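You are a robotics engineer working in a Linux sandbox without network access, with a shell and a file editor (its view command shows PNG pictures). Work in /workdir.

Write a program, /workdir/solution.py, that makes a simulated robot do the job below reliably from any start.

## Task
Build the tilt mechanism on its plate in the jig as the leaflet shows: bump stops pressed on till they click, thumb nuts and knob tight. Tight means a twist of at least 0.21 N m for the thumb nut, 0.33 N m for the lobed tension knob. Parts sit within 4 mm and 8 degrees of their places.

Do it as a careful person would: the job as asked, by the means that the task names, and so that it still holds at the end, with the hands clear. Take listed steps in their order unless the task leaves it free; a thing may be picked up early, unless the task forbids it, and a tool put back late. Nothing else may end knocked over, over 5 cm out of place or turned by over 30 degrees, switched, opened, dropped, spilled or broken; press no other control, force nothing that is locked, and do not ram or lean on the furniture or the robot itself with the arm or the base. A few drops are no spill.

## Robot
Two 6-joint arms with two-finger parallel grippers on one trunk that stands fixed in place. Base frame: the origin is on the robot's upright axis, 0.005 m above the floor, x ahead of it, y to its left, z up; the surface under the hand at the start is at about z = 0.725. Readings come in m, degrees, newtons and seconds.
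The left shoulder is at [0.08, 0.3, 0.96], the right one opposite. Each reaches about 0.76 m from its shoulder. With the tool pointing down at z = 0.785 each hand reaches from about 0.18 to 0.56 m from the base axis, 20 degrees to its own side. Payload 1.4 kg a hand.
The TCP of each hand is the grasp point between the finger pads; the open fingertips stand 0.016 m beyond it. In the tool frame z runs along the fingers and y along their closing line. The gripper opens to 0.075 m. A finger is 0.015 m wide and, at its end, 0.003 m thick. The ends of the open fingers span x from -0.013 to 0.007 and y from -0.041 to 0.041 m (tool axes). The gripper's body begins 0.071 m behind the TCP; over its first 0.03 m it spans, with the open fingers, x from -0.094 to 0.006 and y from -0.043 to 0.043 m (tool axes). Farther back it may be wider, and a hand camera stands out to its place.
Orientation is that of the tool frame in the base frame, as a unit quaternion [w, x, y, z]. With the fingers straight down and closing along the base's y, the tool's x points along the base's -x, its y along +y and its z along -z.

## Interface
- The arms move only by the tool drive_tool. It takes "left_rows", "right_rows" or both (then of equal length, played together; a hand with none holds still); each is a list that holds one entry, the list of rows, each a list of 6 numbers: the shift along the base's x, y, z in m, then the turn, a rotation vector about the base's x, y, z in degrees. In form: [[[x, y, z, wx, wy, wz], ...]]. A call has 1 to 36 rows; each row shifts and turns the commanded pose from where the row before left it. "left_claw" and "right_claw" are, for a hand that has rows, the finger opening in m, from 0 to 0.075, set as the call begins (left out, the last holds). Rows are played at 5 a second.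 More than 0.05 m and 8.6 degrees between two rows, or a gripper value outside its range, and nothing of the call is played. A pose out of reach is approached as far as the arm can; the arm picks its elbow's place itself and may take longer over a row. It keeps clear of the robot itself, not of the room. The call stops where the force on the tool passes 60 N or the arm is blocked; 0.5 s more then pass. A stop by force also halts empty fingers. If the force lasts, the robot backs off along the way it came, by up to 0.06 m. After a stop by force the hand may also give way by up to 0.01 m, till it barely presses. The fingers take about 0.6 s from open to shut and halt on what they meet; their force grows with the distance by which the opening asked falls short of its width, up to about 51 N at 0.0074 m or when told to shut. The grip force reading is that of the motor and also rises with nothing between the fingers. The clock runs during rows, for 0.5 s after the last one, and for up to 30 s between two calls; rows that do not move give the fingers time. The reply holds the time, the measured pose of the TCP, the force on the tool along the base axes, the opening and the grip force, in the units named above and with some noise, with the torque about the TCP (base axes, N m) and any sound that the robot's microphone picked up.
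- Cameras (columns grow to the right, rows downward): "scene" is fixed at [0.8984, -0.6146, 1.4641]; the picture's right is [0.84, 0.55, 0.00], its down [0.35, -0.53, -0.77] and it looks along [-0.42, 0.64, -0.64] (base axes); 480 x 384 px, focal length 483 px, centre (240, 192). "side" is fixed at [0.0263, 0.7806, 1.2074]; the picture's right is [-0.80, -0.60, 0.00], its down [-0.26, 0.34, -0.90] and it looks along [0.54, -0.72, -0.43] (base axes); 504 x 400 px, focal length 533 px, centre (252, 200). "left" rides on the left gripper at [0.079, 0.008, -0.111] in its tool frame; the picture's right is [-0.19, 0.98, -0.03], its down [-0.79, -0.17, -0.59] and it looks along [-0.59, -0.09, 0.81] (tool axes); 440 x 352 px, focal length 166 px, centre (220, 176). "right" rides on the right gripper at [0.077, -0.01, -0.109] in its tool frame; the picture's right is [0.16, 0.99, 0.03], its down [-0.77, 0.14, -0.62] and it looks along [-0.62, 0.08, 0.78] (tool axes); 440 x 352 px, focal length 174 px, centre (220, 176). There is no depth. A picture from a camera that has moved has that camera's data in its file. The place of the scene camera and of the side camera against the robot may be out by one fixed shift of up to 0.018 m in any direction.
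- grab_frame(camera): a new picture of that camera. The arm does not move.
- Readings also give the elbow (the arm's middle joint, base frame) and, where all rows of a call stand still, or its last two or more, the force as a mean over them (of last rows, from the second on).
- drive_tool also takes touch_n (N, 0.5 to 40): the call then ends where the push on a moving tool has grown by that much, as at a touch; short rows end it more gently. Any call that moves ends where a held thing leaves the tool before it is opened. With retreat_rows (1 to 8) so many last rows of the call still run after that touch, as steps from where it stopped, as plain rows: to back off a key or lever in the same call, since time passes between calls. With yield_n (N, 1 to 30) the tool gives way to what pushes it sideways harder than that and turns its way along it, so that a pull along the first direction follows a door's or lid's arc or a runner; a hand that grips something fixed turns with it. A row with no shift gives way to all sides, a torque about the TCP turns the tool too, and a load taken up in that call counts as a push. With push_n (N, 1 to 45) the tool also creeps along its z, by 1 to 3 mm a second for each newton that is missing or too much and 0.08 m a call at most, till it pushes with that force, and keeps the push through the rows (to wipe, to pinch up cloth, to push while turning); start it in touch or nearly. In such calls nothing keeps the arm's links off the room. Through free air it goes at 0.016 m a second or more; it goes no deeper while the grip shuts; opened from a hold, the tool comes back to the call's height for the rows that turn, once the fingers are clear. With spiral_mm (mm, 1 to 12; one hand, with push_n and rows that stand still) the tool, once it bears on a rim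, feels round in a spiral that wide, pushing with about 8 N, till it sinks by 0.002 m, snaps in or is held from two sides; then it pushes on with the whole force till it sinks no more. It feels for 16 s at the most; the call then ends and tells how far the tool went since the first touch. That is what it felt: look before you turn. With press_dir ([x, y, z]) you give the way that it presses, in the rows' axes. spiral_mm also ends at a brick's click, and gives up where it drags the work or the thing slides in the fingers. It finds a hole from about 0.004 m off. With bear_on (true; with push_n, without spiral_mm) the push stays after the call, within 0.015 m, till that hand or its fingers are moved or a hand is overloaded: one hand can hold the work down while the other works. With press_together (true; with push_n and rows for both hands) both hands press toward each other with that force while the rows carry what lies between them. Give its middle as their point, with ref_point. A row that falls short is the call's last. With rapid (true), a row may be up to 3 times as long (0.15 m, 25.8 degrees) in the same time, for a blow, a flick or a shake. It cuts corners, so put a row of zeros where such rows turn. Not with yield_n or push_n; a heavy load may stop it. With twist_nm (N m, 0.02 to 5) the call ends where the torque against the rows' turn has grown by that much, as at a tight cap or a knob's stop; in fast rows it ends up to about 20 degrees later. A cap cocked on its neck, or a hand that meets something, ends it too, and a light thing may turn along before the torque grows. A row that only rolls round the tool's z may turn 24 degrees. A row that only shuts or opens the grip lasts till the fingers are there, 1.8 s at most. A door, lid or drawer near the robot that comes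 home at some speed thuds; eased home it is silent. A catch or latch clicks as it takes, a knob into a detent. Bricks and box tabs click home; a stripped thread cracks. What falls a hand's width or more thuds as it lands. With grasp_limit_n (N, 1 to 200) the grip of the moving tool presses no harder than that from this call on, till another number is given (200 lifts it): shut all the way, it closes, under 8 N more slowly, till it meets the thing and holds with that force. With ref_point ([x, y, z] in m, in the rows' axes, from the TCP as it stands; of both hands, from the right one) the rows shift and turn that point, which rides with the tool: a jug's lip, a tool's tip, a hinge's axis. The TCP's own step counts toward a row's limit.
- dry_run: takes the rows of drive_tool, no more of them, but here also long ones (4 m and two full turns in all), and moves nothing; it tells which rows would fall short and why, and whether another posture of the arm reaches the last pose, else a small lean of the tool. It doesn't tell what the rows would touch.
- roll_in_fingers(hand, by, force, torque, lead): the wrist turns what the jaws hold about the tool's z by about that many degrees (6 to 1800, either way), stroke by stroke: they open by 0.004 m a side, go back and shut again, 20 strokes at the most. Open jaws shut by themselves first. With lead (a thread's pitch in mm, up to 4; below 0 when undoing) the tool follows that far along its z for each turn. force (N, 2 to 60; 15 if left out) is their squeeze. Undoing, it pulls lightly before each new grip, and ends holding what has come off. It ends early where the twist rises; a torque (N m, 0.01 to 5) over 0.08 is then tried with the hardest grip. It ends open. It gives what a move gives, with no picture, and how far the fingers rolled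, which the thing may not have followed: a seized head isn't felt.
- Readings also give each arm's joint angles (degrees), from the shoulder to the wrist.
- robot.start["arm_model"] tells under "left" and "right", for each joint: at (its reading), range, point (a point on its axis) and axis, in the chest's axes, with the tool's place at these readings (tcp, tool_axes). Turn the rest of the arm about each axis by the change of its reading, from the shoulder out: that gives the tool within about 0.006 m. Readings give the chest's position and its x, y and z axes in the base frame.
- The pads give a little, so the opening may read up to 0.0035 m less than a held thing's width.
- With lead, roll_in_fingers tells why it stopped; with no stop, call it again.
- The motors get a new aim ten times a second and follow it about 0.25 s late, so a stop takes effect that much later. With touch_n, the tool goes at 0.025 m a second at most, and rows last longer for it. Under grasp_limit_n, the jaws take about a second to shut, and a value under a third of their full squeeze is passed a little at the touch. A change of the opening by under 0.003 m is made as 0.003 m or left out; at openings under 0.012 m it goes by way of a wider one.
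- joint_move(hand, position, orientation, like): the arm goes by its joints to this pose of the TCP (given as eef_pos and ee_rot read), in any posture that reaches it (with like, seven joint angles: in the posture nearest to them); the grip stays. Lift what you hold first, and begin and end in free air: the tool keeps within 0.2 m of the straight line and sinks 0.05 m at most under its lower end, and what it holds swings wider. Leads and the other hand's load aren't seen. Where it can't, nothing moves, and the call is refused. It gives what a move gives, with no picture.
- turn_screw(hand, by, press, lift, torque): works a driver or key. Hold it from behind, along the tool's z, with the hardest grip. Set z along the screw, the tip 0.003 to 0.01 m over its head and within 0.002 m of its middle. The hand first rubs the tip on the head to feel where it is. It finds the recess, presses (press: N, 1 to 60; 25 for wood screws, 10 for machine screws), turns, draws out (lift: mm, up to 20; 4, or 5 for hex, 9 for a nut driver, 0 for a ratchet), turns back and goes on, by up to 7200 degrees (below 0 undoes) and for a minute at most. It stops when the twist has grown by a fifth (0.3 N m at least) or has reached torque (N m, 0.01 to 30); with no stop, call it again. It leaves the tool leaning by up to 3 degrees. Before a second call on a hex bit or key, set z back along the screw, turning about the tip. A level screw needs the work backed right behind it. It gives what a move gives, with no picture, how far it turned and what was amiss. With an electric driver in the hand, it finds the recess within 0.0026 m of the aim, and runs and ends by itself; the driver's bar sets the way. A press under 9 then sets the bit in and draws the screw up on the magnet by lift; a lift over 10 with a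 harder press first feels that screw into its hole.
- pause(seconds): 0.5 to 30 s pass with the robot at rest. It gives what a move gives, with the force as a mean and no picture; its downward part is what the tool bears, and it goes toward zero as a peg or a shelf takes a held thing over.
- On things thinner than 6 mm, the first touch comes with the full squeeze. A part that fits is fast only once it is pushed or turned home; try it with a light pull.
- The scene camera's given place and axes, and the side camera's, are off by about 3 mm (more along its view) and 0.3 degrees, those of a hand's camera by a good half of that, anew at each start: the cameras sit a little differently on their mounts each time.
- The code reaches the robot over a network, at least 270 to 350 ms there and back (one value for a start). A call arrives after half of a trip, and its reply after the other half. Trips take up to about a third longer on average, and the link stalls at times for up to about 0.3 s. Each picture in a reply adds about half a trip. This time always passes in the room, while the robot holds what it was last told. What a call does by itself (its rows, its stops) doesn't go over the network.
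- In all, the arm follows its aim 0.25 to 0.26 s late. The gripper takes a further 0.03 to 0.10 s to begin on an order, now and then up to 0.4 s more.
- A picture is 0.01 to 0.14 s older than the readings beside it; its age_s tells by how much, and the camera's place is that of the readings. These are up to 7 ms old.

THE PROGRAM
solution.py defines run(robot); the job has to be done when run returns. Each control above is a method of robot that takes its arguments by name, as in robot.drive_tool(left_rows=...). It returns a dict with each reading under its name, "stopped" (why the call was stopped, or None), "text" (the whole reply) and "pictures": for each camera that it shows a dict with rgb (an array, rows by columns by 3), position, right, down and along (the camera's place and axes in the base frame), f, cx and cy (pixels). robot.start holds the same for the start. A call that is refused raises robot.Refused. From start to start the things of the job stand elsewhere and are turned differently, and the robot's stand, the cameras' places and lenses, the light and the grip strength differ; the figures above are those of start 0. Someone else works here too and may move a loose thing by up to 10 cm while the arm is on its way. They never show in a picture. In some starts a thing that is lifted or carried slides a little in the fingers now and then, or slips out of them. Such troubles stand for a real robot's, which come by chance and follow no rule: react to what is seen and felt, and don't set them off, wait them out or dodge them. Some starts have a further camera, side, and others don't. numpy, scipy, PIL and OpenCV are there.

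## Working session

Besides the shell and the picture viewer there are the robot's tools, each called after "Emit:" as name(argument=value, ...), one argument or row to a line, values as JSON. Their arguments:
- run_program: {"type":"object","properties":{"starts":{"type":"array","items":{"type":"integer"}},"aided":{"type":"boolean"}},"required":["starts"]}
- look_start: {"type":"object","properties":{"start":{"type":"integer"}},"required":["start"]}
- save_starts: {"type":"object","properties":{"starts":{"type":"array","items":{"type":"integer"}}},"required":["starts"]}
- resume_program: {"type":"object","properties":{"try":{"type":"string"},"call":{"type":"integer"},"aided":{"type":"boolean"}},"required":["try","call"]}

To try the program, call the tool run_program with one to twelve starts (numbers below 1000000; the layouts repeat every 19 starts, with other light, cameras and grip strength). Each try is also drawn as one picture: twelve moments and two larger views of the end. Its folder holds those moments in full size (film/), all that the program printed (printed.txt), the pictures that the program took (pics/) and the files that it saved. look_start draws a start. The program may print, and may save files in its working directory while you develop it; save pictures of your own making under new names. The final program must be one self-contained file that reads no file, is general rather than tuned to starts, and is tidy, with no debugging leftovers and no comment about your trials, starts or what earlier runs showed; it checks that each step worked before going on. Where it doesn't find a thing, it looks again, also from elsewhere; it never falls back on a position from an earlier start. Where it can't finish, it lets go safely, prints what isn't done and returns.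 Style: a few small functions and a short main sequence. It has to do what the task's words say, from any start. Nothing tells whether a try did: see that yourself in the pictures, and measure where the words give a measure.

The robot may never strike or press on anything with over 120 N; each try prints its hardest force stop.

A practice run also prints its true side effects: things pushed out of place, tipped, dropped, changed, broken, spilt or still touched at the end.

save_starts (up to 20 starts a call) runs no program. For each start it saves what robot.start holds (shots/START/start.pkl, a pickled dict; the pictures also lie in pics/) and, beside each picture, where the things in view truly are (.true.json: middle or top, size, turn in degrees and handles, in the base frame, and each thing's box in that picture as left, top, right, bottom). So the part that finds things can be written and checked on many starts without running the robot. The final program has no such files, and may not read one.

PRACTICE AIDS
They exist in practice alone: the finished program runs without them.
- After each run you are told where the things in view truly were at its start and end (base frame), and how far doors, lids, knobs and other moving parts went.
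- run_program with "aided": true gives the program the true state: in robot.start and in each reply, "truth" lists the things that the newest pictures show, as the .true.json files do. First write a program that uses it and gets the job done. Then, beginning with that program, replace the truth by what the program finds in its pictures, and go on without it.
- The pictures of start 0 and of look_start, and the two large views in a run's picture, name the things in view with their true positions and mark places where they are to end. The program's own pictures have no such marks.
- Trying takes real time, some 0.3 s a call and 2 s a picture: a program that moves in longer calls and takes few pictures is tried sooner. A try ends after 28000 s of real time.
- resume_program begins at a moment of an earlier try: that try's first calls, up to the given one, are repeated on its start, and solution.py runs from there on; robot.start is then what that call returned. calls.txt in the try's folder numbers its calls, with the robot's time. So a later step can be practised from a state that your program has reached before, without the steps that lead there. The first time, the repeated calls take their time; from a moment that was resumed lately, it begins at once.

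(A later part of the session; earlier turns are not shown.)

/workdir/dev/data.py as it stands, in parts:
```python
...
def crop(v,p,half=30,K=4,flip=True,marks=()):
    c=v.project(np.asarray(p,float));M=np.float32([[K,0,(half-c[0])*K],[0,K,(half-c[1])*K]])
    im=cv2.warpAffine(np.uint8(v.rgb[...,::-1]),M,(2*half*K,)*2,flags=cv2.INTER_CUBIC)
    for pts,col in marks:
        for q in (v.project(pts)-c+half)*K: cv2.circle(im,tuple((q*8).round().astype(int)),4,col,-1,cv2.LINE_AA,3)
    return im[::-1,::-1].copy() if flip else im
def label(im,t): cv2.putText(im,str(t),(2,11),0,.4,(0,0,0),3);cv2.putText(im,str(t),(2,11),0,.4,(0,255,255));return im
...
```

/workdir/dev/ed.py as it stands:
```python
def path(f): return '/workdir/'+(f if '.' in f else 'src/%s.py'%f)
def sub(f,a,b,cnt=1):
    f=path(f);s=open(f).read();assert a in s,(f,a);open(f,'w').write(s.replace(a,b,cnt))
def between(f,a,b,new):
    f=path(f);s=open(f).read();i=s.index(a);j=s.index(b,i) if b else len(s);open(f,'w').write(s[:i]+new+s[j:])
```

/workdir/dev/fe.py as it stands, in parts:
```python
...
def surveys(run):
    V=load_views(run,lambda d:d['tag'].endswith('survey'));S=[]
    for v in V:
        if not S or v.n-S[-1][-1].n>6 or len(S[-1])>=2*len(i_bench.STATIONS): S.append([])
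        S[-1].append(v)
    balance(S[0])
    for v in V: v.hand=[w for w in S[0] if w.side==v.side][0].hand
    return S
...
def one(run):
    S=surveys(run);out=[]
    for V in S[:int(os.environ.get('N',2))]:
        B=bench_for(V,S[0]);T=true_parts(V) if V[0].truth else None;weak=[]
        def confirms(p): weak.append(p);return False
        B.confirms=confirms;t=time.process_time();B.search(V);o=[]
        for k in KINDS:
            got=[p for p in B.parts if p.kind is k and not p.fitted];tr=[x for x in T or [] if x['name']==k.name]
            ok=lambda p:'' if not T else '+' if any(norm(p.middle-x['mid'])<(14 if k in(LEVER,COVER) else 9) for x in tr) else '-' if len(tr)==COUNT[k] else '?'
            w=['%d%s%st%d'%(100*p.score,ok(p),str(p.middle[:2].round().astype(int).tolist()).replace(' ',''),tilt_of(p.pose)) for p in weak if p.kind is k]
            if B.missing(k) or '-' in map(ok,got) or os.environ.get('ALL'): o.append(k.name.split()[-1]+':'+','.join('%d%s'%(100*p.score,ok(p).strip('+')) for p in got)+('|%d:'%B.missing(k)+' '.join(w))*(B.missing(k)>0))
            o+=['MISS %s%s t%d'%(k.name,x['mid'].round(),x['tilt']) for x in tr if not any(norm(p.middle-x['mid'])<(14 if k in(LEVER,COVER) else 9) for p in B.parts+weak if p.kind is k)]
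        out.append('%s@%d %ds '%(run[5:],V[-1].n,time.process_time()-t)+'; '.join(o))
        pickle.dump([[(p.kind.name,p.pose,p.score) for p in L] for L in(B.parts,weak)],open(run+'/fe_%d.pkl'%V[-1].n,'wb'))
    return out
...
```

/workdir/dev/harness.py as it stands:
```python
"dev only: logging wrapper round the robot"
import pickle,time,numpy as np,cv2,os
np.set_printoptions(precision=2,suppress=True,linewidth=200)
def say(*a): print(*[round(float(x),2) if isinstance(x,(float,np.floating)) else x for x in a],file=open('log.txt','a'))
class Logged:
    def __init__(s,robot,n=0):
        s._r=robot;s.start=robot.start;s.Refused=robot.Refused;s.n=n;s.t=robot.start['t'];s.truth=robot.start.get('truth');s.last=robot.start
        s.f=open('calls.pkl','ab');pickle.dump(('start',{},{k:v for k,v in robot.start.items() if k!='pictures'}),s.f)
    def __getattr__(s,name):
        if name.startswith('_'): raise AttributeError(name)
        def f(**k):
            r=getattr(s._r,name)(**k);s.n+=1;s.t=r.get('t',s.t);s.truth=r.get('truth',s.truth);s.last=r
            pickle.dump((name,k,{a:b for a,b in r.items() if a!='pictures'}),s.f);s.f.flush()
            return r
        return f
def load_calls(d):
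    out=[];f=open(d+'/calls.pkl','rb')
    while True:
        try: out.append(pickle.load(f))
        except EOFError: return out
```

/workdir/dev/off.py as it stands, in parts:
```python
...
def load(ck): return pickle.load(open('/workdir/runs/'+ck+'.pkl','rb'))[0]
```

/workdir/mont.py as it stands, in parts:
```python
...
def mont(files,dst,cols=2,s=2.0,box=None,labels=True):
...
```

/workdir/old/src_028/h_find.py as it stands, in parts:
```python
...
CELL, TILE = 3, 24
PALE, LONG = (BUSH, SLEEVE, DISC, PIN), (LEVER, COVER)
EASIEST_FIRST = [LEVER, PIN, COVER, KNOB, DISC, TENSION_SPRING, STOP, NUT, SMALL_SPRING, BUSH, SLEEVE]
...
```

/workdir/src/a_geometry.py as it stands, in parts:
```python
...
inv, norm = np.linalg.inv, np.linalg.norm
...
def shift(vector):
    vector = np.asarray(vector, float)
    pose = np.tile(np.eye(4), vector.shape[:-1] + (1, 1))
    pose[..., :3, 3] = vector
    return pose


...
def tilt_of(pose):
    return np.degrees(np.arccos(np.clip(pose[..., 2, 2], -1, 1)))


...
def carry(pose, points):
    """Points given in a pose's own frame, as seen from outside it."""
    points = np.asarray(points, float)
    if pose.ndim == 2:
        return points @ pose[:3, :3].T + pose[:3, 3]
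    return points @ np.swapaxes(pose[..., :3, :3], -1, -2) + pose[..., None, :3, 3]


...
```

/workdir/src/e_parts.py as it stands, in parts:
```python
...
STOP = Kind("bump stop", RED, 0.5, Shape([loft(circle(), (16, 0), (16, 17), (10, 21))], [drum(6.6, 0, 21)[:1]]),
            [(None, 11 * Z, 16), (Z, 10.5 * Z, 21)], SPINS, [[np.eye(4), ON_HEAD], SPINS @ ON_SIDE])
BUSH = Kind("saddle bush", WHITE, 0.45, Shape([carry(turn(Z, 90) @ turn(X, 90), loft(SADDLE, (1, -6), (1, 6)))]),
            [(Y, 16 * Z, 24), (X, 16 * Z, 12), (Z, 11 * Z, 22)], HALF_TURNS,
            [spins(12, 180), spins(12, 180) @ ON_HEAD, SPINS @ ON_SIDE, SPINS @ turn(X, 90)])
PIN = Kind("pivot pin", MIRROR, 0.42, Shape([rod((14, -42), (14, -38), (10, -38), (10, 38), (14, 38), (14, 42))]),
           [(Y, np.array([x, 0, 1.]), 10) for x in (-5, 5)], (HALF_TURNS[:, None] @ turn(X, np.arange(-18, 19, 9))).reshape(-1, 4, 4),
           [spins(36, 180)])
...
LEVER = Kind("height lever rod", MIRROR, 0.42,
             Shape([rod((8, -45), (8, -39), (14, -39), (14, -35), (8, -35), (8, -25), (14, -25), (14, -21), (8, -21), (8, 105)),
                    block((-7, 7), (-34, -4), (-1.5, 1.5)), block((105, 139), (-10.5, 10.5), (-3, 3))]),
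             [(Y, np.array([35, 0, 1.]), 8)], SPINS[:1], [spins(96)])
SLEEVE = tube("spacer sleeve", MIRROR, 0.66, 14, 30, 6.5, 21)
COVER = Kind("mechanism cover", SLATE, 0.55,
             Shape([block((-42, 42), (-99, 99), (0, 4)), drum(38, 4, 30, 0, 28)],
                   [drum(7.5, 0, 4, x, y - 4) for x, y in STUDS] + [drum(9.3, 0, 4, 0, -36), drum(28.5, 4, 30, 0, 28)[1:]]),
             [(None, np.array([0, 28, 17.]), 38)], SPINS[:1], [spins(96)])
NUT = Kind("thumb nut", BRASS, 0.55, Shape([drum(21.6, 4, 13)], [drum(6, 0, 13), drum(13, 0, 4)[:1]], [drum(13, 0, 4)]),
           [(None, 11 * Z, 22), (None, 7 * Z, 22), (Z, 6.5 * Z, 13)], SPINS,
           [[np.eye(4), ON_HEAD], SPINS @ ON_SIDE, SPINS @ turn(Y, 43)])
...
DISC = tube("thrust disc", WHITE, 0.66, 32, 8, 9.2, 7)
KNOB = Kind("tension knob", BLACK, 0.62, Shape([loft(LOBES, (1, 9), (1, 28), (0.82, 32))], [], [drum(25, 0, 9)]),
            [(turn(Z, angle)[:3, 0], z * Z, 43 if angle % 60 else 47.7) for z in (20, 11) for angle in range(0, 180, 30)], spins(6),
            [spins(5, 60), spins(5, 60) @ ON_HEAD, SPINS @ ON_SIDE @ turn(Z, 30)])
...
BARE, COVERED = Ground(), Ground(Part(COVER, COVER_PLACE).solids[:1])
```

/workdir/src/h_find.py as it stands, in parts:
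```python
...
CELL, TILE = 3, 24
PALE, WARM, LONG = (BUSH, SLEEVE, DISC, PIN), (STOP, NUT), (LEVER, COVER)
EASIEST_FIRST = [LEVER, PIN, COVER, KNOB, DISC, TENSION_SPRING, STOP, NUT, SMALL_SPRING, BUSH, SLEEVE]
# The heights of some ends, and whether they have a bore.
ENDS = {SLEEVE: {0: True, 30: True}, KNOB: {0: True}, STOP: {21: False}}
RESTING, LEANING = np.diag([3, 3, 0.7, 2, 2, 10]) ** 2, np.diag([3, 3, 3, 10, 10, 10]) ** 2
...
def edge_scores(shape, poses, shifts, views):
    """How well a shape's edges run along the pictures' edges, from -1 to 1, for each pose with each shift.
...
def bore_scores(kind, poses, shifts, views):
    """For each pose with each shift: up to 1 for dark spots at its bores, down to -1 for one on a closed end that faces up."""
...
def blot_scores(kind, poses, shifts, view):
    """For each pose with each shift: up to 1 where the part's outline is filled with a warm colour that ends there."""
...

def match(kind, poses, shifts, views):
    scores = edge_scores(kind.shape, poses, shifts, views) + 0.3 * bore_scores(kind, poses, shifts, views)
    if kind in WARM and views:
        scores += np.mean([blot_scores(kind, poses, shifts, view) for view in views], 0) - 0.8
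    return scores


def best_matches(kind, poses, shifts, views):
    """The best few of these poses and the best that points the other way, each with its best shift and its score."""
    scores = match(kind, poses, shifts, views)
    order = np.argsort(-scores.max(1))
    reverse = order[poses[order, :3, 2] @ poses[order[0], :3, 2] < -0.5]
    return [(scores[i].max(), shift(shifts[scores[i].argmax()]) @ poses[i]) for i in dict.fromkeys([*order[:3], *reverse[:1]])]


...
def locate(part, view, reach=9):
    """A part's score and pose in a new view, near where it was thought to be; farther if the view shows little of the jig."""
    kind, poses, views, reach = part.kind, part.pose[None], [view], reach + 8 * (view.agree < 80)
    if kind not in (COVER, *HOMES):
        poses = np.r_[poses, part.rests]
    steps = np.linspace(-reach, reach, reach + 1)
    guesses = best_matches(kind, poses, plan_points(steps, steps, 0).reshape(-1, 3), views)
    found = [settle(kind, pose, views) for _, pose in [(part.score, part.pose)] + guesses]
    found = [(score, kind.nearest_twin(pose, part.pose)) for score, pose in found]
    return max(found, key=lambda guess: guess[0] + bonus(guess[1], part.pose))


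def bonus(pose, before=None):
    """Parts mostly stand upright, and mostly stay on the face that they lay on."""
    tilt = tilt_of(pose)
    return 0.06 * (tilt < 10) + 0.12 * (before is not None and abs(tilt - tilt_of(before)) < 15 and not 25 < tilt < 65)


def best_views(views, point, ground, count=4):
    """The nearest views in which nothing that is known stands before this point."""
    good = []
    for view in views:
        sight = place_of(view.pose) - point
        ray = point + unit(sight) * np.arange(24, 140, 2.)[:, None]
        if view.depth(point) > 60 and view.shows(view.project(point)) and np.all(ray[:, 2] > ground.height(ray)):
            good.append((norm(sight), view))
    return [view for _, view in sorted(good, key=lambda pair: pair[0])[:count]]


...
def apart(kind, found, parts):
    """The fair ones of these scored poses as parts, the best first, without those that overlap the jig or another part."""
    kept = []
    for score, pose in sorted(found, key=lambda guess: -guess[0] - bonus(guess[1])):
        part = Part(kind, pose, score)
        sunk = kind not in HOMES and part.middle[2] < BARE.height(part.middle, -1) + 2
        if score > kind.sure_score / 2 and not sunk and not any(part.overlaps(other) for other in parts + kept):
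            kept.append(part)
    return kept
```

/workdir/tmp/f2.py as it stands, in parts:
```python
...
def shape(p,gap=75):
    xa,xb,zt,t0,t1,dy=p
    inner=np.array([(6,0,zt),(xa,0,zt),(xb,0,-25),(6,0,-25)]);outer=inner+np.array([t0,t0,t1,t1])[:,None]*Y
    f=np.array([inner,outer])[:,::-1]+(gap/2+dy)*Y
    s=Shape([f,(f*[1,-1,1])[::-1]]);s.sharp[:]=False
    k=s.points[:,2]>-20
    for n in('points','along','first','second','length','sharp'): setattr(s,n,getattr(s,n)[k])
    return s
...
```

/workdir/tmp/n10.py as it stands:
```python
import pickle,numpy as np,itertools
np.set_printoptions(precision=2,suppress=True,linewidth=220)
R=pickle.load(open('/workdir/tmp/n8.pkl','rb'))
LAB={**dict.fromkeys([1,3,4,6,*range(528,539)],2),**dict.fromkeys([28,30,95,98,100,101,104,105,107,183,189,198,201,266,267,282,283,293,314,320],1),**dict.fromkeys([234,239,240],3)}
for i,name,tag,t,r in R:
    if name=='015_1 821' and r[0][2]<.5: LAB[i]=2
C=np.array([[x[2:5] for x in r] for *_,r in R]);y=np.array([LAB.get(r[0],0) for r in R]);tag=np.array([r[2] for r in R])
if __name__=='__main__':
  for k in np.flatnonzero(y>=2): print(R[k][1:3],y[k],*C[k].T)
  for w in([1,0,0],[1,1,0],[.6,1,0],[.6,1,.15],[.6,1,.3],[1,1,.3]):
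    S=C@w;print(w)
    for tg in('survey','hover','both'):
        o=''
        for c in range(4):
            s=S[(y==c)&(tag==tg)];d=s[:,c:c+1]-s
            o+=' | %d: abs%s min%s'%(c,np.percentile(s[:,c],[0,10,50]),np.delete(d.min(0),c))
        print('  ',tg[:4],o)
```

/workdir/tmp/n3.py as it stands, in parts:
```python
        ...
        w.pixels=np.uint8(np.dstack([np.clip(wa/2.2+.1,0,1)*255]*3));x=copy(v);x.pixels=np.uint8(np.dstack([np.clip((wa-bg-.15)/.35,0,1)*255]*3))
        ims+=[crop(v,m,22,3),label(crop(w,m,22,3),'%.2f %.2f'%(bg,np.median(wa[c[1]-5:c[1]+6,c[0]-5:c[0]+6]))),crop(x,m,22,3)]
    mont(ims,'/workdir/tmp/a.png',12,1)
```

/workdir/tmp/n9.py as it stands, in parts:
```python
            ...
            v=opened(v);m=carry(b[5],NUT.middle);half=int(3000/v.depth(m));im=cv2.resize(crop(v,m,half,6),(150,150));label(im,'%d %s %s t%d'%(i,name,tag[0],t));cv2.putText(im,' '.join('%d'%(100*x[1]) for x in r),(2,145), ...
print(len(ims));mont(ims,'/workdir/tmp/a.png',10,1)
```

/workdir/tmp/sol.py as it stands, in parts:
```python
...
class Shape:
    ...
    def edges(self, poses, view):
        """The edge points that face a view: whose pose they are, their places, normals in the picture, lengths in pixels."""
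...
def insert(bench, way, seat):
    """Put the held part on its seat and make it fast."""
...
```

```bash
cd /workdir && cat dev/ed.py && python3 - <<'E'
import sys;sys.path.insert(0,'dev')
from ed import *
sub('h_find','PALE, WARM, LONG = (BUSH, SLEEVE, DISC, PIN), (STOP, NUT), (LEVER, COVER)','PALE, LONG = (BUSH, SLEEVE, DISC, PIN), (LEVER, COVER)')
sub('h_find','ENDS = {SLEEVE: {0: True, 30: True}, KNOB','ENDS = {SLEEVE: {0: True, 30: True}, NUT: {0: True, 13: True}, KNOB')
between('h_find','def match(kind','def best_matches','''def match(kind, poses, shifts, views):
    """The score of each pose with each shift; the edges of a nut alone don't tell how it lies."""
    scores = edge_scores(kind.shape, poses, shifts, views) + 0.3 * bore_scores(kind, poses, shifts, views)
    if kind is NUT and views:
        return 0.6 * scores + np.mean([blot_scores(kind, poses, shifts, view) for view in views], 0) - 0.5
    return scores


''')
between('h_find','def bonus(','def best_views','''def bonus(kind, pose, before=None):
    """Parts mostly stand upright, and mostly stay on the face that they lay on."""
    tilt = tilt_of(pose)
    if kind is NUT:
        return 0.03 * (tilt < 10) - 0.05 * (25 < tilt < 65)
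    return 0.06 * (tilt < 10) + 0.12 * (before is not None and abs(tilt - tilt_of(before)) < 15 and not 25 < tilt < 65)


''')
sub('h_find','bonus(guess[1], part.pose)','bonus(kind, guess[1], part.pose)')
sub('h_find','bonus(guess[1]))','bonus(kind, guess[1]))')
E
diff src/h_find.py old/src_028/h_find.py; grep -n "bonus" src/*.py; sed -n 70,160p src/e_parts.py; cat dev/main_017.py; ls runs | tr '\n' ' '
```

```text
def path(f): return '/workdir/'+(f if '.' in f else 'src/%s.py'%f)
def sub(f,a,b,cnt=1):
    f=path(f);s=open(f).read();assert a in s,(f,a);open(f,'w').write(s.replace(a,b,cnt))
def between(f,a,b,new):
    f=path(f);s=open(f).read();i=s.index(a);j=s.index(b,i) if b else len(s);open(f,'w').write(s[:i]+new+s[j:])
8c8
< ENDS = {SLEEVE: {0: True, 30: True}, NUT: {0: True, 13: True}, KNOB: {0: True}, STOP: {21: False}}
---
> ENDS = {SLEEVE: {0: True, 30: True}, KNOB: {0: True}, STOP: {21: False}}
60,74d59
< def blot_scores(kind, poses, shifts, view):
<     """For each pose with each shift: up to 1 where the part's outline is filled with a warm colour that ends there."""
<     middle, scores = carry(poses[0], kind.middle), []
<     centre, zoom = view.project(middle), 1.3 * max(view.depth(middle), 30) / view.focal
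<     red, _, blue = cv2.split(np.float32(sample(view.pixels, centre + np.mgrid[-50:51, -50:51].T / zoom)) + 6)
<     blot = (3 * np.log(red / blue / np.percentile(red / blue, 70)) - 0.5).clip(0, 1)
<     for pose in poses:
<         inside = np.zeros((55, 55), np.float32)
<         for solid in Part(kind, pose).solids:
<             cv2.fillConvexPoly(inside, cv2.convexHull(np.int32((view.project(solid).reshape(-1, 2) - centre) * 0.96 * zoom + 27.5).clip(0, 54)), 1)
<         pattern = (2 * inside - cv2.dilate(inside, np.ones((9, 9)))) / inside.sum()
<         scores.append(sample(cv2.filter2D(blot, -1, pattern), (view.project(middle + shifts) - centre) * zoom + 50))
<     return np.array(scores)
< 
< 
76,80c61
<     """The score of each pose with each shift; the edges of a nut alone don't tell how it lies."""
<     scores = edge_scores(kind.shape, poses, shifts, views) + 0.3 * bore_scores(kind, poses, shifts, views)
<     if kind is NUT and views:
<         return 0.6 * scores + np.mean([blot_scores(kind, poses, shifts, view) for view in views], 0) - 0.5
<     return scores
---
>     return edge_scores(kind.shape, poses, shifts, views) + 0.3 * bore_scores(kind, poses, shifts, views)
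133c114
<     return max(found, key=lambda guess: guess[0] + bonus(kind, guess[1], part.pose))
---
>     return max(found, key=lambda guess: guess[0] + bonus(guess[1], part.pose))
136c117
< def bonus(kind, pose, before=None):
---
> def bonus(pose, before=None):
139,140d119
<     if kind is NUT:
<         return 0.03 * (tilt < 10) - 0.05 * (25 < tilt < 65)
212c191
<     for score, pose in sorted(found, key=lambda guess: -guess[0] - bonus(kind, guess[1])):
---
>     for score, pose in sorted(found, key=lambda guess: -guess[0] - bonus(guess[1])):
src/h_find.py:133:    return max(found, key=lambda guess: guess[0] + bonus(kind, guess[1], part.pose))
src/h_find.py:136:def bonus(kind, pose, before=None):
src/h_find.py:212:    for score, pose in sorted(found, key=lambda guess: -guess[0] - bonus(kind, guess[1])):

SADDLE = [(-12, 0), (12, 0), (12, 22), (7.2, 22), (5.4, 18.3), (5.4, 10), (-5.4, 10), (-5.4, 18.3), (-7.2, 22), (-12, 22)]
LOBES = circle(36) * (44.6 + 3.1 * np.cos(np.arange(36) * np.pi / 3))[:, None]

STOP = Kind("bump stop", RED, 0.5, Shape([loft(circle(), (16, 0), (16, 17), (10, 21))], [drum(6.6, 0, 21)[:1]]),
            [(None, 11 * Z, 16), (Z, 10.5 * Z, 21)], SPINS, [[np.eye(4), ON_HEAD], SPINS @ ON_SIDE])
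BUSH = Kind("saddle bush", WHITE, 0.45, Shape([carry(turn(Z, 90) @ turn(X, 90), loft(SADDLE, (1, -6), (1, 6)))]),
            [(Y, 16 * Z, 24), (X, 16 * Z, 12), (Z, 11 * Z, 22)], HALF_TURNS,
            [spins(12, 180), spins(12, 180) @ ON_HEAD, SPINS @ ON_SIDE, SPINS @ turn(X, 90)])
PIN = Kind("pivot pin", MIRROR, 0.42, Shape([rod((14, -42), (14, -38), (10, -38), (10, 38), (14, 38), (14, 42))]),
           [(Y, np.array([x, 0, 1.]), 10) for x in (-5, 5)], (HALF_TURNS[:, None] @ turn(X, np.arange(-18, 19, 9))).reshape(-1, 4, 4),
           [spins(36, 180)])
SMALL_SPRING = tube("small spring", BRASS, 0.38, 12.2, 14.6, 8.5, 10)
LEVER = Kind("height lever rod", MIRROR, 0.42,
             Shape([rod((8, -45), (8, -39), (14, -39), (14, -35), (8, -35), (8, -25), (14, -25), (14, -21), (8, -21), (8, 105)),
                    block((-7, 7), (-34, -4), (-1.5, 1.5)), block((105, 139), (-10.5, 10.5), (-3, 3))]),
             [(Y, np.array([35, 0, 1.]), 8)], SPINS[:1], [spins(96)])
SLEEVE = tube("spacer sleeve", MIRROR, 0.66, 14, 30, 6.5, 21)
COVER = Kind("mechanism cover", SLATE, 0.55,
             Shape([block((-42, 42), (-99, 99), (0, 4)), drum(38, 4, 30, 0, 28)],
                   [drum(7.5, 0, 4, x, y - 4) for x, y in STUDS] + [drum(9.3, 0, 4, 0, -36), drum(28.5, 4, 30, 0, 28)[1:]]),
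             [(None, np.array([0, 28, 17.]), 38)], SPINS[:1], [spins(96)])
NUT = Kind("thumb nut", BRASS, 0.55, Shape([drum(21.6, 4, 13)], [drum(6, 0, 13), drum(13, 0, 4)[:1]], [drum(13, 0, 4)]),
           [(None, 11 * Z, 22), (None, 7 * Z, 22), (Z, 6.5 * Z, 13)], SPINS,
           [[np.eye(4), ON_HEAD], SPINS @ ON_SIDE, SPINS @ turn(Y, 43)])
TENSION_SPRING = tube("tension spring", BLUE, 0.42, 21.6, 39.5, 14.5, 28)
DISC = tube("thrust disc", WHITE, 0.66, 32, 8, 9.2, 7)
KNOB = Kind("tension knob", BLACK, 0.62, Shape([loft(LOBES, (1, 9), (1, 28), (0.82, 32))], [], [drum(25, 0, 9)]),
            [(turn(Z, angle)[:3, 0], z * Z, 43 if angle % 60 else 47.7) for z in (20, 11) for angle in range(0, 180, 30)], spins(6),
            [spins(5, 60), spins(5, 60) @ ON_HEAD, SPINS @ ON_SIDE @ turn(Z, 30)])
# The cover is looked for on its rails, and the lever round its crimson paddle.
COVER.rests, LEVER.rests = raised(COVER.rests, 12), raised(spins(96), 5) @ turn(Y, 3) @ shift(-122 * X)
COVER_PLACE = shift([0, 4, 34])

# Where the parts go, in the leaflet's order, from how far above that they first meet their seat, and the push to get them in.
Seat = namedtuple("Seat", "kind pose rim force")
SEATS = [
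    *[Seat(STOP, shift([x, -32, 4]), 10, 10) for x in (30, -30)],
    *[Seat(BUSH, shift([x, 4, 4]), 6, 14) for x in (30, -30)],
    Seat(PIN, shift([0, 4, 19.5]), 11, 5),
    Seat(SMALL_SPRING, shift([0, 32, 4]), 11, 3),
    Seat(LEVER, shift([0, 56, 20.5]), 11, 4),
    *[Seat(SLEEVE, shift([*stud, 4]), 43, 5) for stud in STUDS[::-1]],
    Seat(COVER, COVER_PLACE, 65, 6),
    *[Seat(NUT, shift([*stud, 38]), 9, 5) for stud in STUDS],
    Seat(TENSION_SPRING, shift([*LONG_STUD, 38]), 61, 3),
    Seat(DISC, shift([*LONG_STUD, 78]), 21, 3),
    Seat(KNOB, shift([*LONG_STUD, 86]), 13, 5)]
TORQUES = {NUT: 0.21, KNOB: 0.33}
HOMES = {PIN: shift([-40, 296, 19.5]), LEVER: shift([-20, 365, 19.5]), DISC: shift([90, -235, 6])}


class Part:
    def __init__(self, kind, pose, score=1):
        self.kind, self.pose, self.score, self.fitted, self.failures, self.moves = kind, pose, score, False, [], 0

    def overlaps(self, other):
        """Whether either part's middle lies in or close to the other's box; the fitted cover counts as a floor."""
        return any(np.all(np.abs(carry(inv(a.pose), b.middle) - a.kind.middle) < a.kind.size / 2 + 4)
                   for a, b in ((self, other), (other, self)) if not a.covers)

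    @property
    def covers(self):
        return self.fitted and self.kind is COVER

    @property
    def sure(self):
        return self.score > self.kind.sure_score

    @property
    def lying(self):
        return 20 < tilt_of(self.pose) < 160

    @property
    def middle(self):
        return carry(self.pose, self.kind.middle)

    @property
    def rests(self):
        """The ways in which the part can lie where it is."""
        ground = COVERED if self.middle[2] > COVERED.floor(self.middle) else BARE
        return shift([*self.middle[:2], ground.floor(self.middle)]) @ self.kind.rests

    @property
    def solids(self):
        return [carry(self.pose, solid) for solid in self.kind.shape.solids]


def solids_of(parts):
    return [solid for part in parts for solid in part.solids]

import sys;sys.path.insert(0,'/workdir/dev')
from exp import *
def run(robot):
    B=begin(robot);limit(9500)
    try:
        try:
            B.survey();checkpoint(B,'survey')
            draw_jig_near(B)
            B.survey();checkpoint(B,'pulled')
            for seat in SEATS: fit(B,seat)
        except Failed: say(traceback.format_exc())
        return_jig(B);B.clear_hands()
    except BaseException: say(traceback.format_exc())
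003_start0 004_start0 005_start0 005_start13 005_start16 005_start3 005_start7 005_start9 006_start3 007_start0 007_start1 007_start3 008_start2 008_start4 008_start5 009_start1 009_start2 009_start5 009_start6 010_start0 010_start10 010_start13 010_start14 010_start16 010_start18 010_start3 010_start4 010_start5 010_start7 010_start8 010_start9 011_start0 011_start1 011_start10 011_start18 011_start4 011_start5 011_start7 012_start0 012_start1 012_start2 012_start3 012_start4 012_start5 013_start0 013_start10 013_start18 013_start21 013_start25 013_start27 013_start3 013_start30 013_start4 013_start7 014_start7 015_start1 015_start12 015_start13 015_start2 015_start33 015_start34 015_start35 015_start36 015_start5 015_start9 016_start19 016_start22 016_start23 016_start25 016_start26 016_start27 016_start29 016_start30 016_start32 016_start37 018_start32 018_start51 018_start62 018_start70 018_start89 019_start20 019_start21 019_start23 019_start24 019_start28 019_start31 019_start32 019_start52 019_start53 019_start54 020_start19 020_start21 020_start23 020_start27 020_start29 020_start31 020_start32 020_start36 020_start50 020_start53 021_start19 021_start21 021_start23 021_start31 021_start32 021_start50 022_start19 022_start21 022_start27 022_start31 022_start32 022_start53 023_start19 023_start21 023_start31 023_start43 023_start47 023_start51 023_start52 023_start55 023_start64 023_start73 024_start100 024_start101 024_start102 024_start103 024_start104 024_start105 024_start106 024_start107 024_start108 024_start109 026_start105 026_start20 026_start22 026_start25 026_start30 027_start39 027_start41 027_start42 027_start44 027_start46 027_start48 027_start49 027_start56 027_start72 027_start74 028_start110 028_start111 028_start112 028_start113 028_start114 028_start115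 028_start116 028_start117 028_start118 028_start119 
```

```bash
cd /workdir; cmp solution.py old/solution_028.py && (time timeout 560 python3 dev/fe.py '015_*' ) 2>&1 | cut -c1-260
```

```text
015_start1@54 23s 
015_start1@222 24s 
015_start12@54 29s 
015_start12@262 59s nut:90,80?,67|1:50?[-79,-378]t1
015_start13@54 55s sleeve:97,93,91|1:46-[72,299]t91 44-[125,289]t89 44-[107,-350]t90 41-[94,37]t91; MISS spacer sleeve[197. -40.  -4.] t90
015_start13@115 55s sleeve:93,91,89|1:47-[71,299]t92 46-[202,-48]t88 46-[107,-350]t90 38-[79,161]t91; MISS spacer sleeve[197. -40.  -4.] t90
015_start2@54 24s 
015_start2@208 25s 
015_start33@54 25s 
015_start33@198 24s 
015_start34@54 30s sleeve:99,94,91|1:63+[73,300]t1 64-[-10,340]t90 42-[216,-171]t0 41-[216,-156]t0
015_start34@168 26s spring:|1:34-[-41,-140]t88 25+[164,307]t90 20-[-8,345]t90 19-[80,267]t88
015_start35@54 29s bush:55|1:40+[150,348]t1
015_start35@123 32s bush:52|1:42+[150,348]t1 24-[167,-375]t88
015_start36@54 58s nut:90,89?,71|1:50?[-116,-278]t2; bush:47|1:44+[-135,157]t0 23-[-109,-285]t88
015_start36@241 37s bush:53|1:42+[-94,260]t0 27-[-2,347]t90 25-[365,-270]t85
015_start5@54 63s nut:70,66|2:45?[-54,-361]t2 36?[-99,-367]t2
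015_start5@205 73s nut:90,72,63?|1:45?[-54,-361]t2; bush:53|1:43+[117,272]t1
015_start9@54 28s 
015_start9@115 29s 

real	6m37.603s
user	12m32.650s
sys	0m8.386s
```

```bash
cd /workdir && cat dev/data.py | head -80; cat > tmp/n11.py <<'E'
import sys;sys.path.insert(0,'/workdir/dev')
from fe import *
z=np.zeros((1,3));ims=[]
for run,k,xy in[('runs/015_start5',0,(-54,-361)),('runs/015_start5',0,(-99,-367)),('runs/015_start12',1,(-79,-378)),('runs/015_start36',0,(-116,-278))]:
    V=surveys(run)[k];L=sum(pickle.load(open(run+'/fe_%d.pkl'%V[-1].n,'rb')),[])
    p=min((p for n,p,s in L if n=='thumb nut'),key=lambda p:norm(p[:2,3]-xy));m=carry(p,NUT.middle)
    for v in best_views(V,m,BARE):
        e,b=edge_scores(NUT.shape,p[None],z,[v])[0,0],blot_scores(NUT,p[None],z,v)[0,0]
        ims.append(label(crop(v,m,20,5,marks=[(NUT.shape.edges(p[None],v)[1],(255,255,0))]),'%.2f %.2f'%(e,b)))
mont(ims,'/workdir/tmp/a.png',4,1)
E
python3 tmp/n11.py
```

```text
import os;os.environ['OMP_NUM_THREADS']=os.environ['OPENBLAS_NUM_THREADS']='1'
import sys,glob,pickle;sys.path[:0]=['/workdir/src','/workdir/dev','/workdir']
from h_find import *
from harness import load_calls
from mont import mont
import util
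np.set_printoptions(precision=2,suppress=True,linewidth=200)
KINDS=EASIEST_FIRST;BYNAME={k.name:k for k in KINDS};COUNT={k:sum(s.kind is k for s in SEATS) for k in KINDS}
def load_views(run,want=lambda d:True):
    out=[];f=open(run+'/views.pkl','rb')
    while True:
        try: d=pickle.load(f)
        except EOFError: return out
        if not want(d): continue
        p=d.pop('pic');v=View(dict(p,rgb=cv2.imdecode(p['rgb'],1)),d['pose']);v.truth=None;v.__dict__.update(d);s=d['jig'][4]
        out.append(v.without([carry(d['tool'],so/s) for so in fingers_shown(d['gap']*s)]))
def things(views):
    "distinct true things seen in these views, latest first"
    out=[]
    for v in views[::-1]:
        for t in v.truth or []:
            if not any(t['name']==o['name'] and norm(np.subtract(t['centre'],o['centre']))<.012 for o in out): out.append(t)
    return out
LEVER_MID=np.array([29,353.3,19.5])
def true_frame(T,s):
    N={t['name']:t for t in T};lv=N['height lever rod'];c=1e3*np.array(lv['centre']);yaw=(lv['yaw']+90+90)%180-90
    if 'thrust disc' in N:
        y=heading_of(c-1e3*np.array(N['thrust disc']['centre']))-heading_of(LEVER_MID-[92,-235,0])
        if abs(y-yaw)<1.2: yaw=y
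    return shift(c)@turn(Z,yaw)@shift(-LEVER_MID*s)
def true_parts(views):
    T=things(views);s=views[-1].jig[4];J=true_frame(T,s)
    return [dict(t,mid=carry(inv(J),1e3*np.array(t['centre']))/s,yawj=t['yaw']-turn_of(J)[2]) for t in T]
def crop(v,p,half=30,K=4,flip=True,marks=()):
    c=v.project(np.asarray(p,float));M=np.float32([[K,0,(half-c[0])*K],[0,K,(half-c[1])*K]])
    im=cv2.warpAffine(np.uint8(v.rgb[...,::-1]),M,(2*half*K,)*2,flags=cv2.INTER_CUBIC)
    for pts,col in marks:
        for q in (v.project(pts)-c+half)*K: cv2.circle(im,tuple((q*8).round().astype(int)),4,col,-1,cv2.LINE_AA,3)
    return im[::-1,::-1].copy() if flip else im
def label(im,t): cv2.putText(im,str(t),(2,11),0,.4,(0,0,0),3);cv2.putText(im,str(t),(2,11),0,.4,(0,255,255));return im
def balance(V):
    for side in('left','right'):
        P=plan_points(np.arange(-230,-150,10.),np.arange(-400,400,10.),TABLE).reshape(-1,3)
        w=np.median(np.concatenate([sample(v.rgb,v.project(P))[v.shows(v.project(P))&(v.depth(P)>30)] for v in V if v.side==side]),0)
        for v in V:
            if v.side==side: v.hand=type('H',(),dict(white=w))
    return V
STARTS=[0,3,4,5,7,8,9,10,13,14,16,18]
```

View /workdir/tmp/a.png

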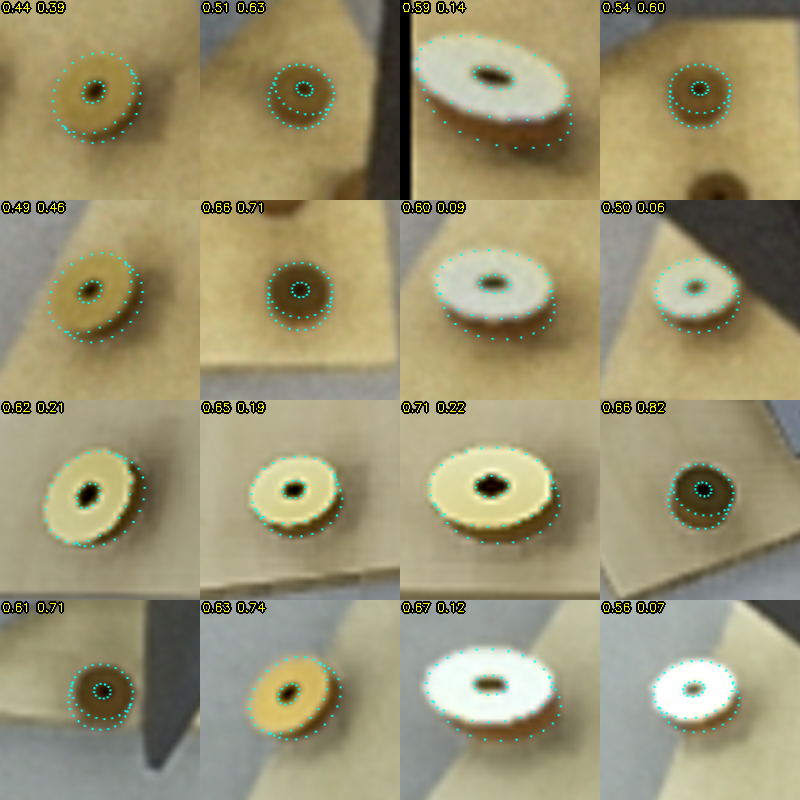

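```bash
cd /workdir && cat > tmp/n12.py <<'E'
import sys;sys.path.insert(0,'/workdir/tmp')
from n10 import *
E=C[...,0];B=C@[.6,1,.18]-.5
for name,S in[('old',E+[.06,0,0,0]),('blend',B+[.03,-.05,0,0]),('max',np.maximum(B,E)+[.03,-.05,0,0]),('max2',np.maximum(B,E)+[.06,0,0,0]),('max3',np.maximum(B,E)+[.02,-.05,0,0])]:
    print(name)
    for tg in('survey','hover','both'):
        m=tag==tg;print('  ',tg,[np.bincount(S[m&(y==c)].argmax(1),minlength=4).tolist() for c in range(4)],'margin',np.sort(S[m&(y==0)][:,:1]-S[m&(y==0)][:,1:],0)[:4].T.round(2).tolist())
E
python3 tmp/n12.py
```

```text
old
   survey [[234, 0, 0, 0], [0, 12, 0, 0], [6, 2, 1, 0], [1, 0, 0, 0]] margin [[0.06, 0.08, 0.09, 0.1], [0.18, 0.18, 0.2, 0.22], [0.08, 0.09, 0.12, 0.12]]
   hover [[266, 1, 0, 0], [0, 8, 0, 0], [2, 1, 3, 0], [1, 0, 0, 1]] margin [[-0.01, 0.0, 0.01, 0.04], [0.17, 0.18, 0.19, 0.2], [0.09, 0.11, 0.12, 0.12]]
   both [[266, 1, 0, 0], [1, 7, 0, 0], [0, 0, 3, 0], [1, 0, 0, 1]] margin [[-0.02, 0.02, 0.02, 0.05], [0.15, 0.17, 0.18, 0.18], [0.12, 0.14, 0.15, 0.17]]
blend
   survey [[234, 0, 0, 0], [0, 12, 0, 0], [0, 0, 8, 1], [1, 0, 0, 0]] margin [[0.11, 0.12, 0.12, 0.13], [0.24, 0.26, 0.27, 0.29], [0.03, 0.03, 0.03, 0.05]]
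   hover [[267, 0, 0, 0], [0, 8, 0, 0], [0, 0, 6, 0], [1, 0, 0, 1]] margin [[0.04, 0.04, 0.05, 0.07], [0.1, 0.14, 0.15, 0.16], [0.02, 0.03, 0.03, 0.03]]
   both [[267, 0, 0, 0], [0, 8, 0, 0], [0, 0, 3, 0], [0, 0, 0, 2]] margin [[0.02, 0.05, 0.05, 0.06], [0.15, 0.18, 0.19, 0.2], [0.04, 0.06, 0.07, 0.07]]
max
   survey [[234, 0, 0, 0], [0, 12, 0, 0], [3, 0, 6, 0], [1, 0, 0, 0]] margin [[0.11, 0.11, 0.12, 0.12], [0.19, 0.22, 0.23, 0.23], [0.03, 0.03, 0.05, 0.05]]
   hover [[267, 0, 0, 0], [0, 8, 0, 0], [0, 0, 6, 0], [1, 0, 0, 1]] margin [[0.04, 0.04, 0.05, 0.07], [0.1, 0.14, 0.15, 0.17], [0.02, 0.03, 0.03, 0.03]]
   both [[267, 0, 0, 0], [0, 8, 0, 0], [0, 0, 3, 0], [0, 0, 0, 2]] margin [[0.02, 0.05, 0.05, 0.06], [0.15, 0.18, 0.19, 0.2], [0.04, 0.06, 0.07, 0.07]]
max2
   survey [[234, 0, 0, 0], [0, 12, 0, 0], [2, 1, 6, 0], [1, 0, 0, 0]] margin [[0.09, 0.09, 0.1, 0.1], [0.22, 0.25, 0.26, 0.26], [0.06, 0.06, 0.08, 0.08]]
   hover [[267, 0, 0, 0], [0, 8, 0, 0], [1, 0, 5, 0], [1, 0, 0, 1]] margin [[0.02, 0.02, 0.03, 0.05], [0.13, 0.17, 0.18, 0.2], [0.05, 0.06, 0.06, 0.06]]
   both [[266, 1, 0, 0], [0, 8, 0, 0], [0, 0, 3, 0], [1, 0, 0, 1]] margin [[-0.0, 0.03, 0.03, 0.04], [0.18, 0.21, 0.22, 0.23], [0.07, 0.09, 0.1, 0.1]]
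max3
   survey [[234, 0, 0, 0], [0, 12, 0, 0], [2, 0, 6, 1], [1, 0, 0, 0]] margin [[0.1, 0.1, 0.11, 0.11], [0.18, 0.21, 0.22, 0.22], [0.02, 0.02, 0.04, 0.04]]
   hover [[267, 0, 0, 0], [0, 8, 0, 0], [0, 0, 6, 0], [1, 0, 0, 1]] margin [[0.03, 0.03, 0.04, 0.06], [0.09, 0.13, 0.14, 0.16], [0.01, 0.02, 0.02, 0.02]]
   both [[267, 0, 0, 0], [0, 8, 0, 0], [0, 0, 3, 0], [0, 0, 0, 2]] margin [[0.01, 0.04, 0.04, 0.05], [0.14, 0.17, 0.18, 0.19], [0.03, 0.05, 0.06, 0.06]]
```

```bash
cd /workdir && python3 - <<'E'
import sys;sys.path.insert(0,'dev')
from ed import *
between('h_find','def match(kind','def best_matches','''def match(kind, poses, shifts, views):
    """The score of each pose with each shift. Unless a nut glares, its colour tells better than its edges how it lies."""
    edges, bores = edge_scores(kind.shape, poses, shifts, views), 0.3 * bore_scores(kind, poses, shifts, views)
    if kind is not NUT:
        return edges + bores
    blots = sum(blot_scores(kind, poses, shifts, view) / len(views) for view in views)
    return np.maximum(edges, 0.6 * (edges + bores) + blots - 0.5)


''')
sub('h_find','return 0.03 * (tilt < 10) - 0.05 * (25 < tilt < 65)','return np.interp(tilt, [0, 43, 90, 180], [0.06, -0.03, 0.04, 0])')
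E
cat dev/exp.py; sed -n '890,903p' runs/028_start115/calls.txt | cut -c1-170; cat runs/028_start115/printed.txt; grep -n "robot.start\|\.start\[" src/*.py
```

```text
"dev only: tracing, checkpoints"
import os;os.environ['OMP_NUM_THREADS']=os.environ['OPENBLAS_NUM_THREADS']='1'
import sys,glob,time,copyreg,functools,traceback,resource;sys.path[:0]=['/workdir/src','/workdir/dev']
import importlib
MODS=[importlib.import_module(os.path.basename(f)[:-3]) for f in sorted(glob.glob('/workdir/src/*.py'))]
globals().update({k:v for k,v in vars(MODS[-1]).items() if not k.startswith('__')})
from harness import *
cv2.setNumThreads(1)
BYNAME={k.name:k for k in vars(MODS[-1]).values() if isinstance(k,Kind)}
def kind_named(n): return BYNAME[n]
copyreg.pickle(Kind,lambda k:(kind_named,(k.name,)))
G=dict(robot=None,bench=None,depth=0,stack=[])
def short(x):
    if isinstance(x,Part): return '%s%s t%.0f h%.0f s%.2f'%(x.kind.name.split()[-1],x.middle.round(1),tilt_of(x.pose),heading_of(x.pose[:3,2 if 20<tilt_of(x.pose)<160 else 0]),x.score)
    if isinstance(x,Way): return 'Way(none)' if not x.hand else 'Way(%s c%.1f w%.0f at%s lean%.0f hd%.0f%s)'%(x.hand.side,x.cost,x.width or 0,place_of(x.grasp).round(),lean_of(x.grasp)*-np.sign(x.grasp[2,0]+1e-9),heading_of(x.grasp[:3,1])-90,'' if x.goal is None else ' ->%s t%.0f'%(place_of(x.goal).round(),tilt_of(x.goal)))
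    if isinstance(x,Seat): return 'Seat(%s %s)'%(x.kind.name,place_of(x.pose))
    if isinstance(x,Kind): return x.name
    if isinstance(x,Hand): return x.side
    if isinstance(x,np.ndarray): return '%s t%.1f'%(place_of(x).round(1),tilt_of(x)) if x.shape==(4,4) else str(x.round(2)) if x.size<8 else ''
    if isinstance(x,(float,np.floating)): return '%.2f'%x
    if isinstance(x,(tuple,list)): return '('+' '.join(map(short,x))+')' if len(x)<5 else ''
    return '' if isinstance(x,(Bench,View,Ground,Search)) else str(x)
def log(*a): say('%4d %5.0f '%(G['robot'].n,G['robot'].t)+' '*G['depth']+' '.join(map(short,a)))
def wrap(f,name,entry=True):
    @functools.wraps(f)
    def g(*a,**k):
        if entry: log('>',name,*a)
        G['depth']+=1;G['stack'].append(name)
        try: r=f(*a,**k)
        except Failed as e: log('! FAILED',name,e);raise
        finally: G['depth']-=1;G['stack'].pop()
        if r is not None and not isinstance(r,View): log('<',name,r)
        return r
    return g
def patch(name,g):
    for m in MODS:
        if name in vars(m): setattr(m,name,g)
    globals()[name]=g
for n,f in list(vars(MODS[-1]).items()):
    if callable(f) and getattr(f,'__module__','')[:2] in('j_','k_','l_') and not isinstance(f,type) and type(f).__name__=='function' and n not in('centred','in_lane','offset_from','run','pecks','is_down','arc_path','neighbours','feel_hold','find_under','press_till_click'): patch(n,wrap(f,n))
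for n in('plan','locate','feel_hold','find_under'): patch(n,wrap(globals()[n],n,False))
Bench.confirms=wrap(Bench.confirms,'confirms')
_feel=feel_hold
def feel_hold(B,h,*a,**k):
    b=h.hold;_feel(B,h,*a,**k);log('hold moved',step_between(b,h.hold).round(1))
patch('feel_hold',feel_hold)
_fit=fit
def fit(B,seat):
    _fit(B,seat);s,p=settle(seat.kind,seat.pose,[G['view']],LEANING);log('FITTED',seat,'seen',s,step_between(seat.pose,p).round(1))
    checkpoint(B,'s%d'%[x is seat for x in SEATS].index(True))
patch('fit',fit)
_look=Hand.study
def look(h,picture,clutter,vague):
    n=picture.setdefault('n',h.robot.n);v=G['view']=_look(h,picture,clutter,vague);B=G['bench']
    if vague: return v
    pickle.dump(dict(n=n,side=h.side,pose=v.pose,tool=h.pose,gap=h.gap,agree=v.agree,jig=h.belief.mean[:5].copy(),tag='/'.join(G['stack']),miss=v.miss,t=h.robot.t,
                     truth=h.robot.last.get('truth'),pic=dict(f=v.focal,cx=v.centre[0]+.5,cy=v.centre[1]+.5,rgb=cv2.imencode('.png',v.pixels)[1]),part=h.part and h.part.kind.name,hold=h.hold,parts=[(p.kind.name,p.pose,p.fitted) for p in B.parts] if B else []),open('views.pkl','ab'))
    if 'survey' not in G['stack']: log('look',v.agree,v.miss)
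    return v
Hand.study=look
_follow=Hand.follow
def follow(h,path,lead=0,gap=None,**k):
    goal=h.belief.tool(h.side,path[-1]);who=sys._getframe(1)
    name=who.f_code.co_name+('%g/%g'%(who.f_locals['force'],who.f_locals['radius']) if who.f_code.co_name=='press' else '')
    try: return _follow(h,path,lead,gap,**k)
    finally:
        if 'survey' not in G['stack'] or h.reply['stopped']:
            log(h.side[0],name,'%dr'%len(path),place_of(h.pose).round(1),'err',step_between(goal,h.pose).round(1),'F',h.read('force').round(),'gap %.1f'%h.gap,*(['D',h.droop.round(1)] if name=='glide' else []),
                *(['Tz %.2f'%h.read('ft_torque')[2]] if {'tighten','start_thread'}&set(G['stack']) else []),
                *(['part',h.pose@h.hold] if h.part else []),k or '',(h.reply['stopped'] or '')[:150],*[l for l in h.reply['text'].split('\n') if not l.startswith(('left','right','stops so','t:','chest','truth','stopped'))])
Hand.follow=follow
_survey=wrap(Bench.survey,'survey')
def survey(B,*a):
    _survey(B,*a);log('jig',B.belief.mean[:5])
    for p in B.parts:
        if not p.fitted: log('  found',p)
Bench.survey=survey
def which(): return int(os.getcwd().split('start')[-1])
def checkpoint(B,tag,**more):
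    r=G['robot']
    for h in B.hands: h.robot=B.robot=None;h.outlines={}
    pickle.dump((B,r.n,more),open('ck_%s.pkl'%tag,'wb'))
    for h in B.hands: h.robot=B.robot=r
    log('== checkpoint',tag,'cpu %.0f rss %d'%(time.process_time(),resource.getrusage(resource.RUSAGE_SELF).ru_maxrss/1000))
def begin(robot,ck=None):
    n=0
    if ck: B,n,more=pickle.load(open('/workdir/runs/'+ck+'.pkl','rb'))
    G['robot']=r=Logged(robot,n)
    if ck:
        for h in B.hands: h.robot=B.robot=r
    else: B=Bench(r)
    G['bench']=B
    return B
class TimeUp(BaseException): pass
def limit(seconds):
    t0=os.path.getmtime('calls.pkl');f=Hand.follow
    def stop(*a,**k):
        if os.path.getmtime('calls.pkl')-t0>seconds: raise TimeUp()
        return take_(*a,**k)
    take_=Hand.take;Hand.take=stop
890 2076.4 s drive_tool
891 2078.1 s drive_tool
892 2080.5 s drive_tool
893 2085.9 s drive_tool
894 2086.9 s drive_tool
895 2087.3 s grab_frame
896 2089.8 s drive_tool
897 2092.2 s drive_tool
898 2100.2 s drive_tool
899 2105.7 s drive_tool
900 2107.2 s drive_tool
901 2109.6 s drive_tool
902 2114.9 s drive_tool
903 2115.9 s drive_tool
Trying anew: the thumb nut is not between the fingers.
Trying anew: the thumb nut is not where it was.
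Trying anew: the thumb nut does not go on.
Trying anew: the thumb nut lies otherwise than thought.
Trying anew: the thumb nut lies otherwise than thought.
Trying anew: the thumb nut lies otherwise than thought.
Trying anew: the thumb nut lies otherwise than thought.
Trying anew: the thumb nut lies otherwise than thought.
Not done: a thumb nut could not be fitted.
Not fitted: a thumb nut.
Not fitted: a tension spring.
Not fitted: a thrust disc.
Not fitted: a tension knob.
src/f_hand.py:57:        self.take(robot.start)
src/f_hand.py:60:        self.mount = inv(self.reading) @ camera_pose(robot.start["pictures"][side])
src/i_bench.py:28:        self.find_jig(robot.start)
```

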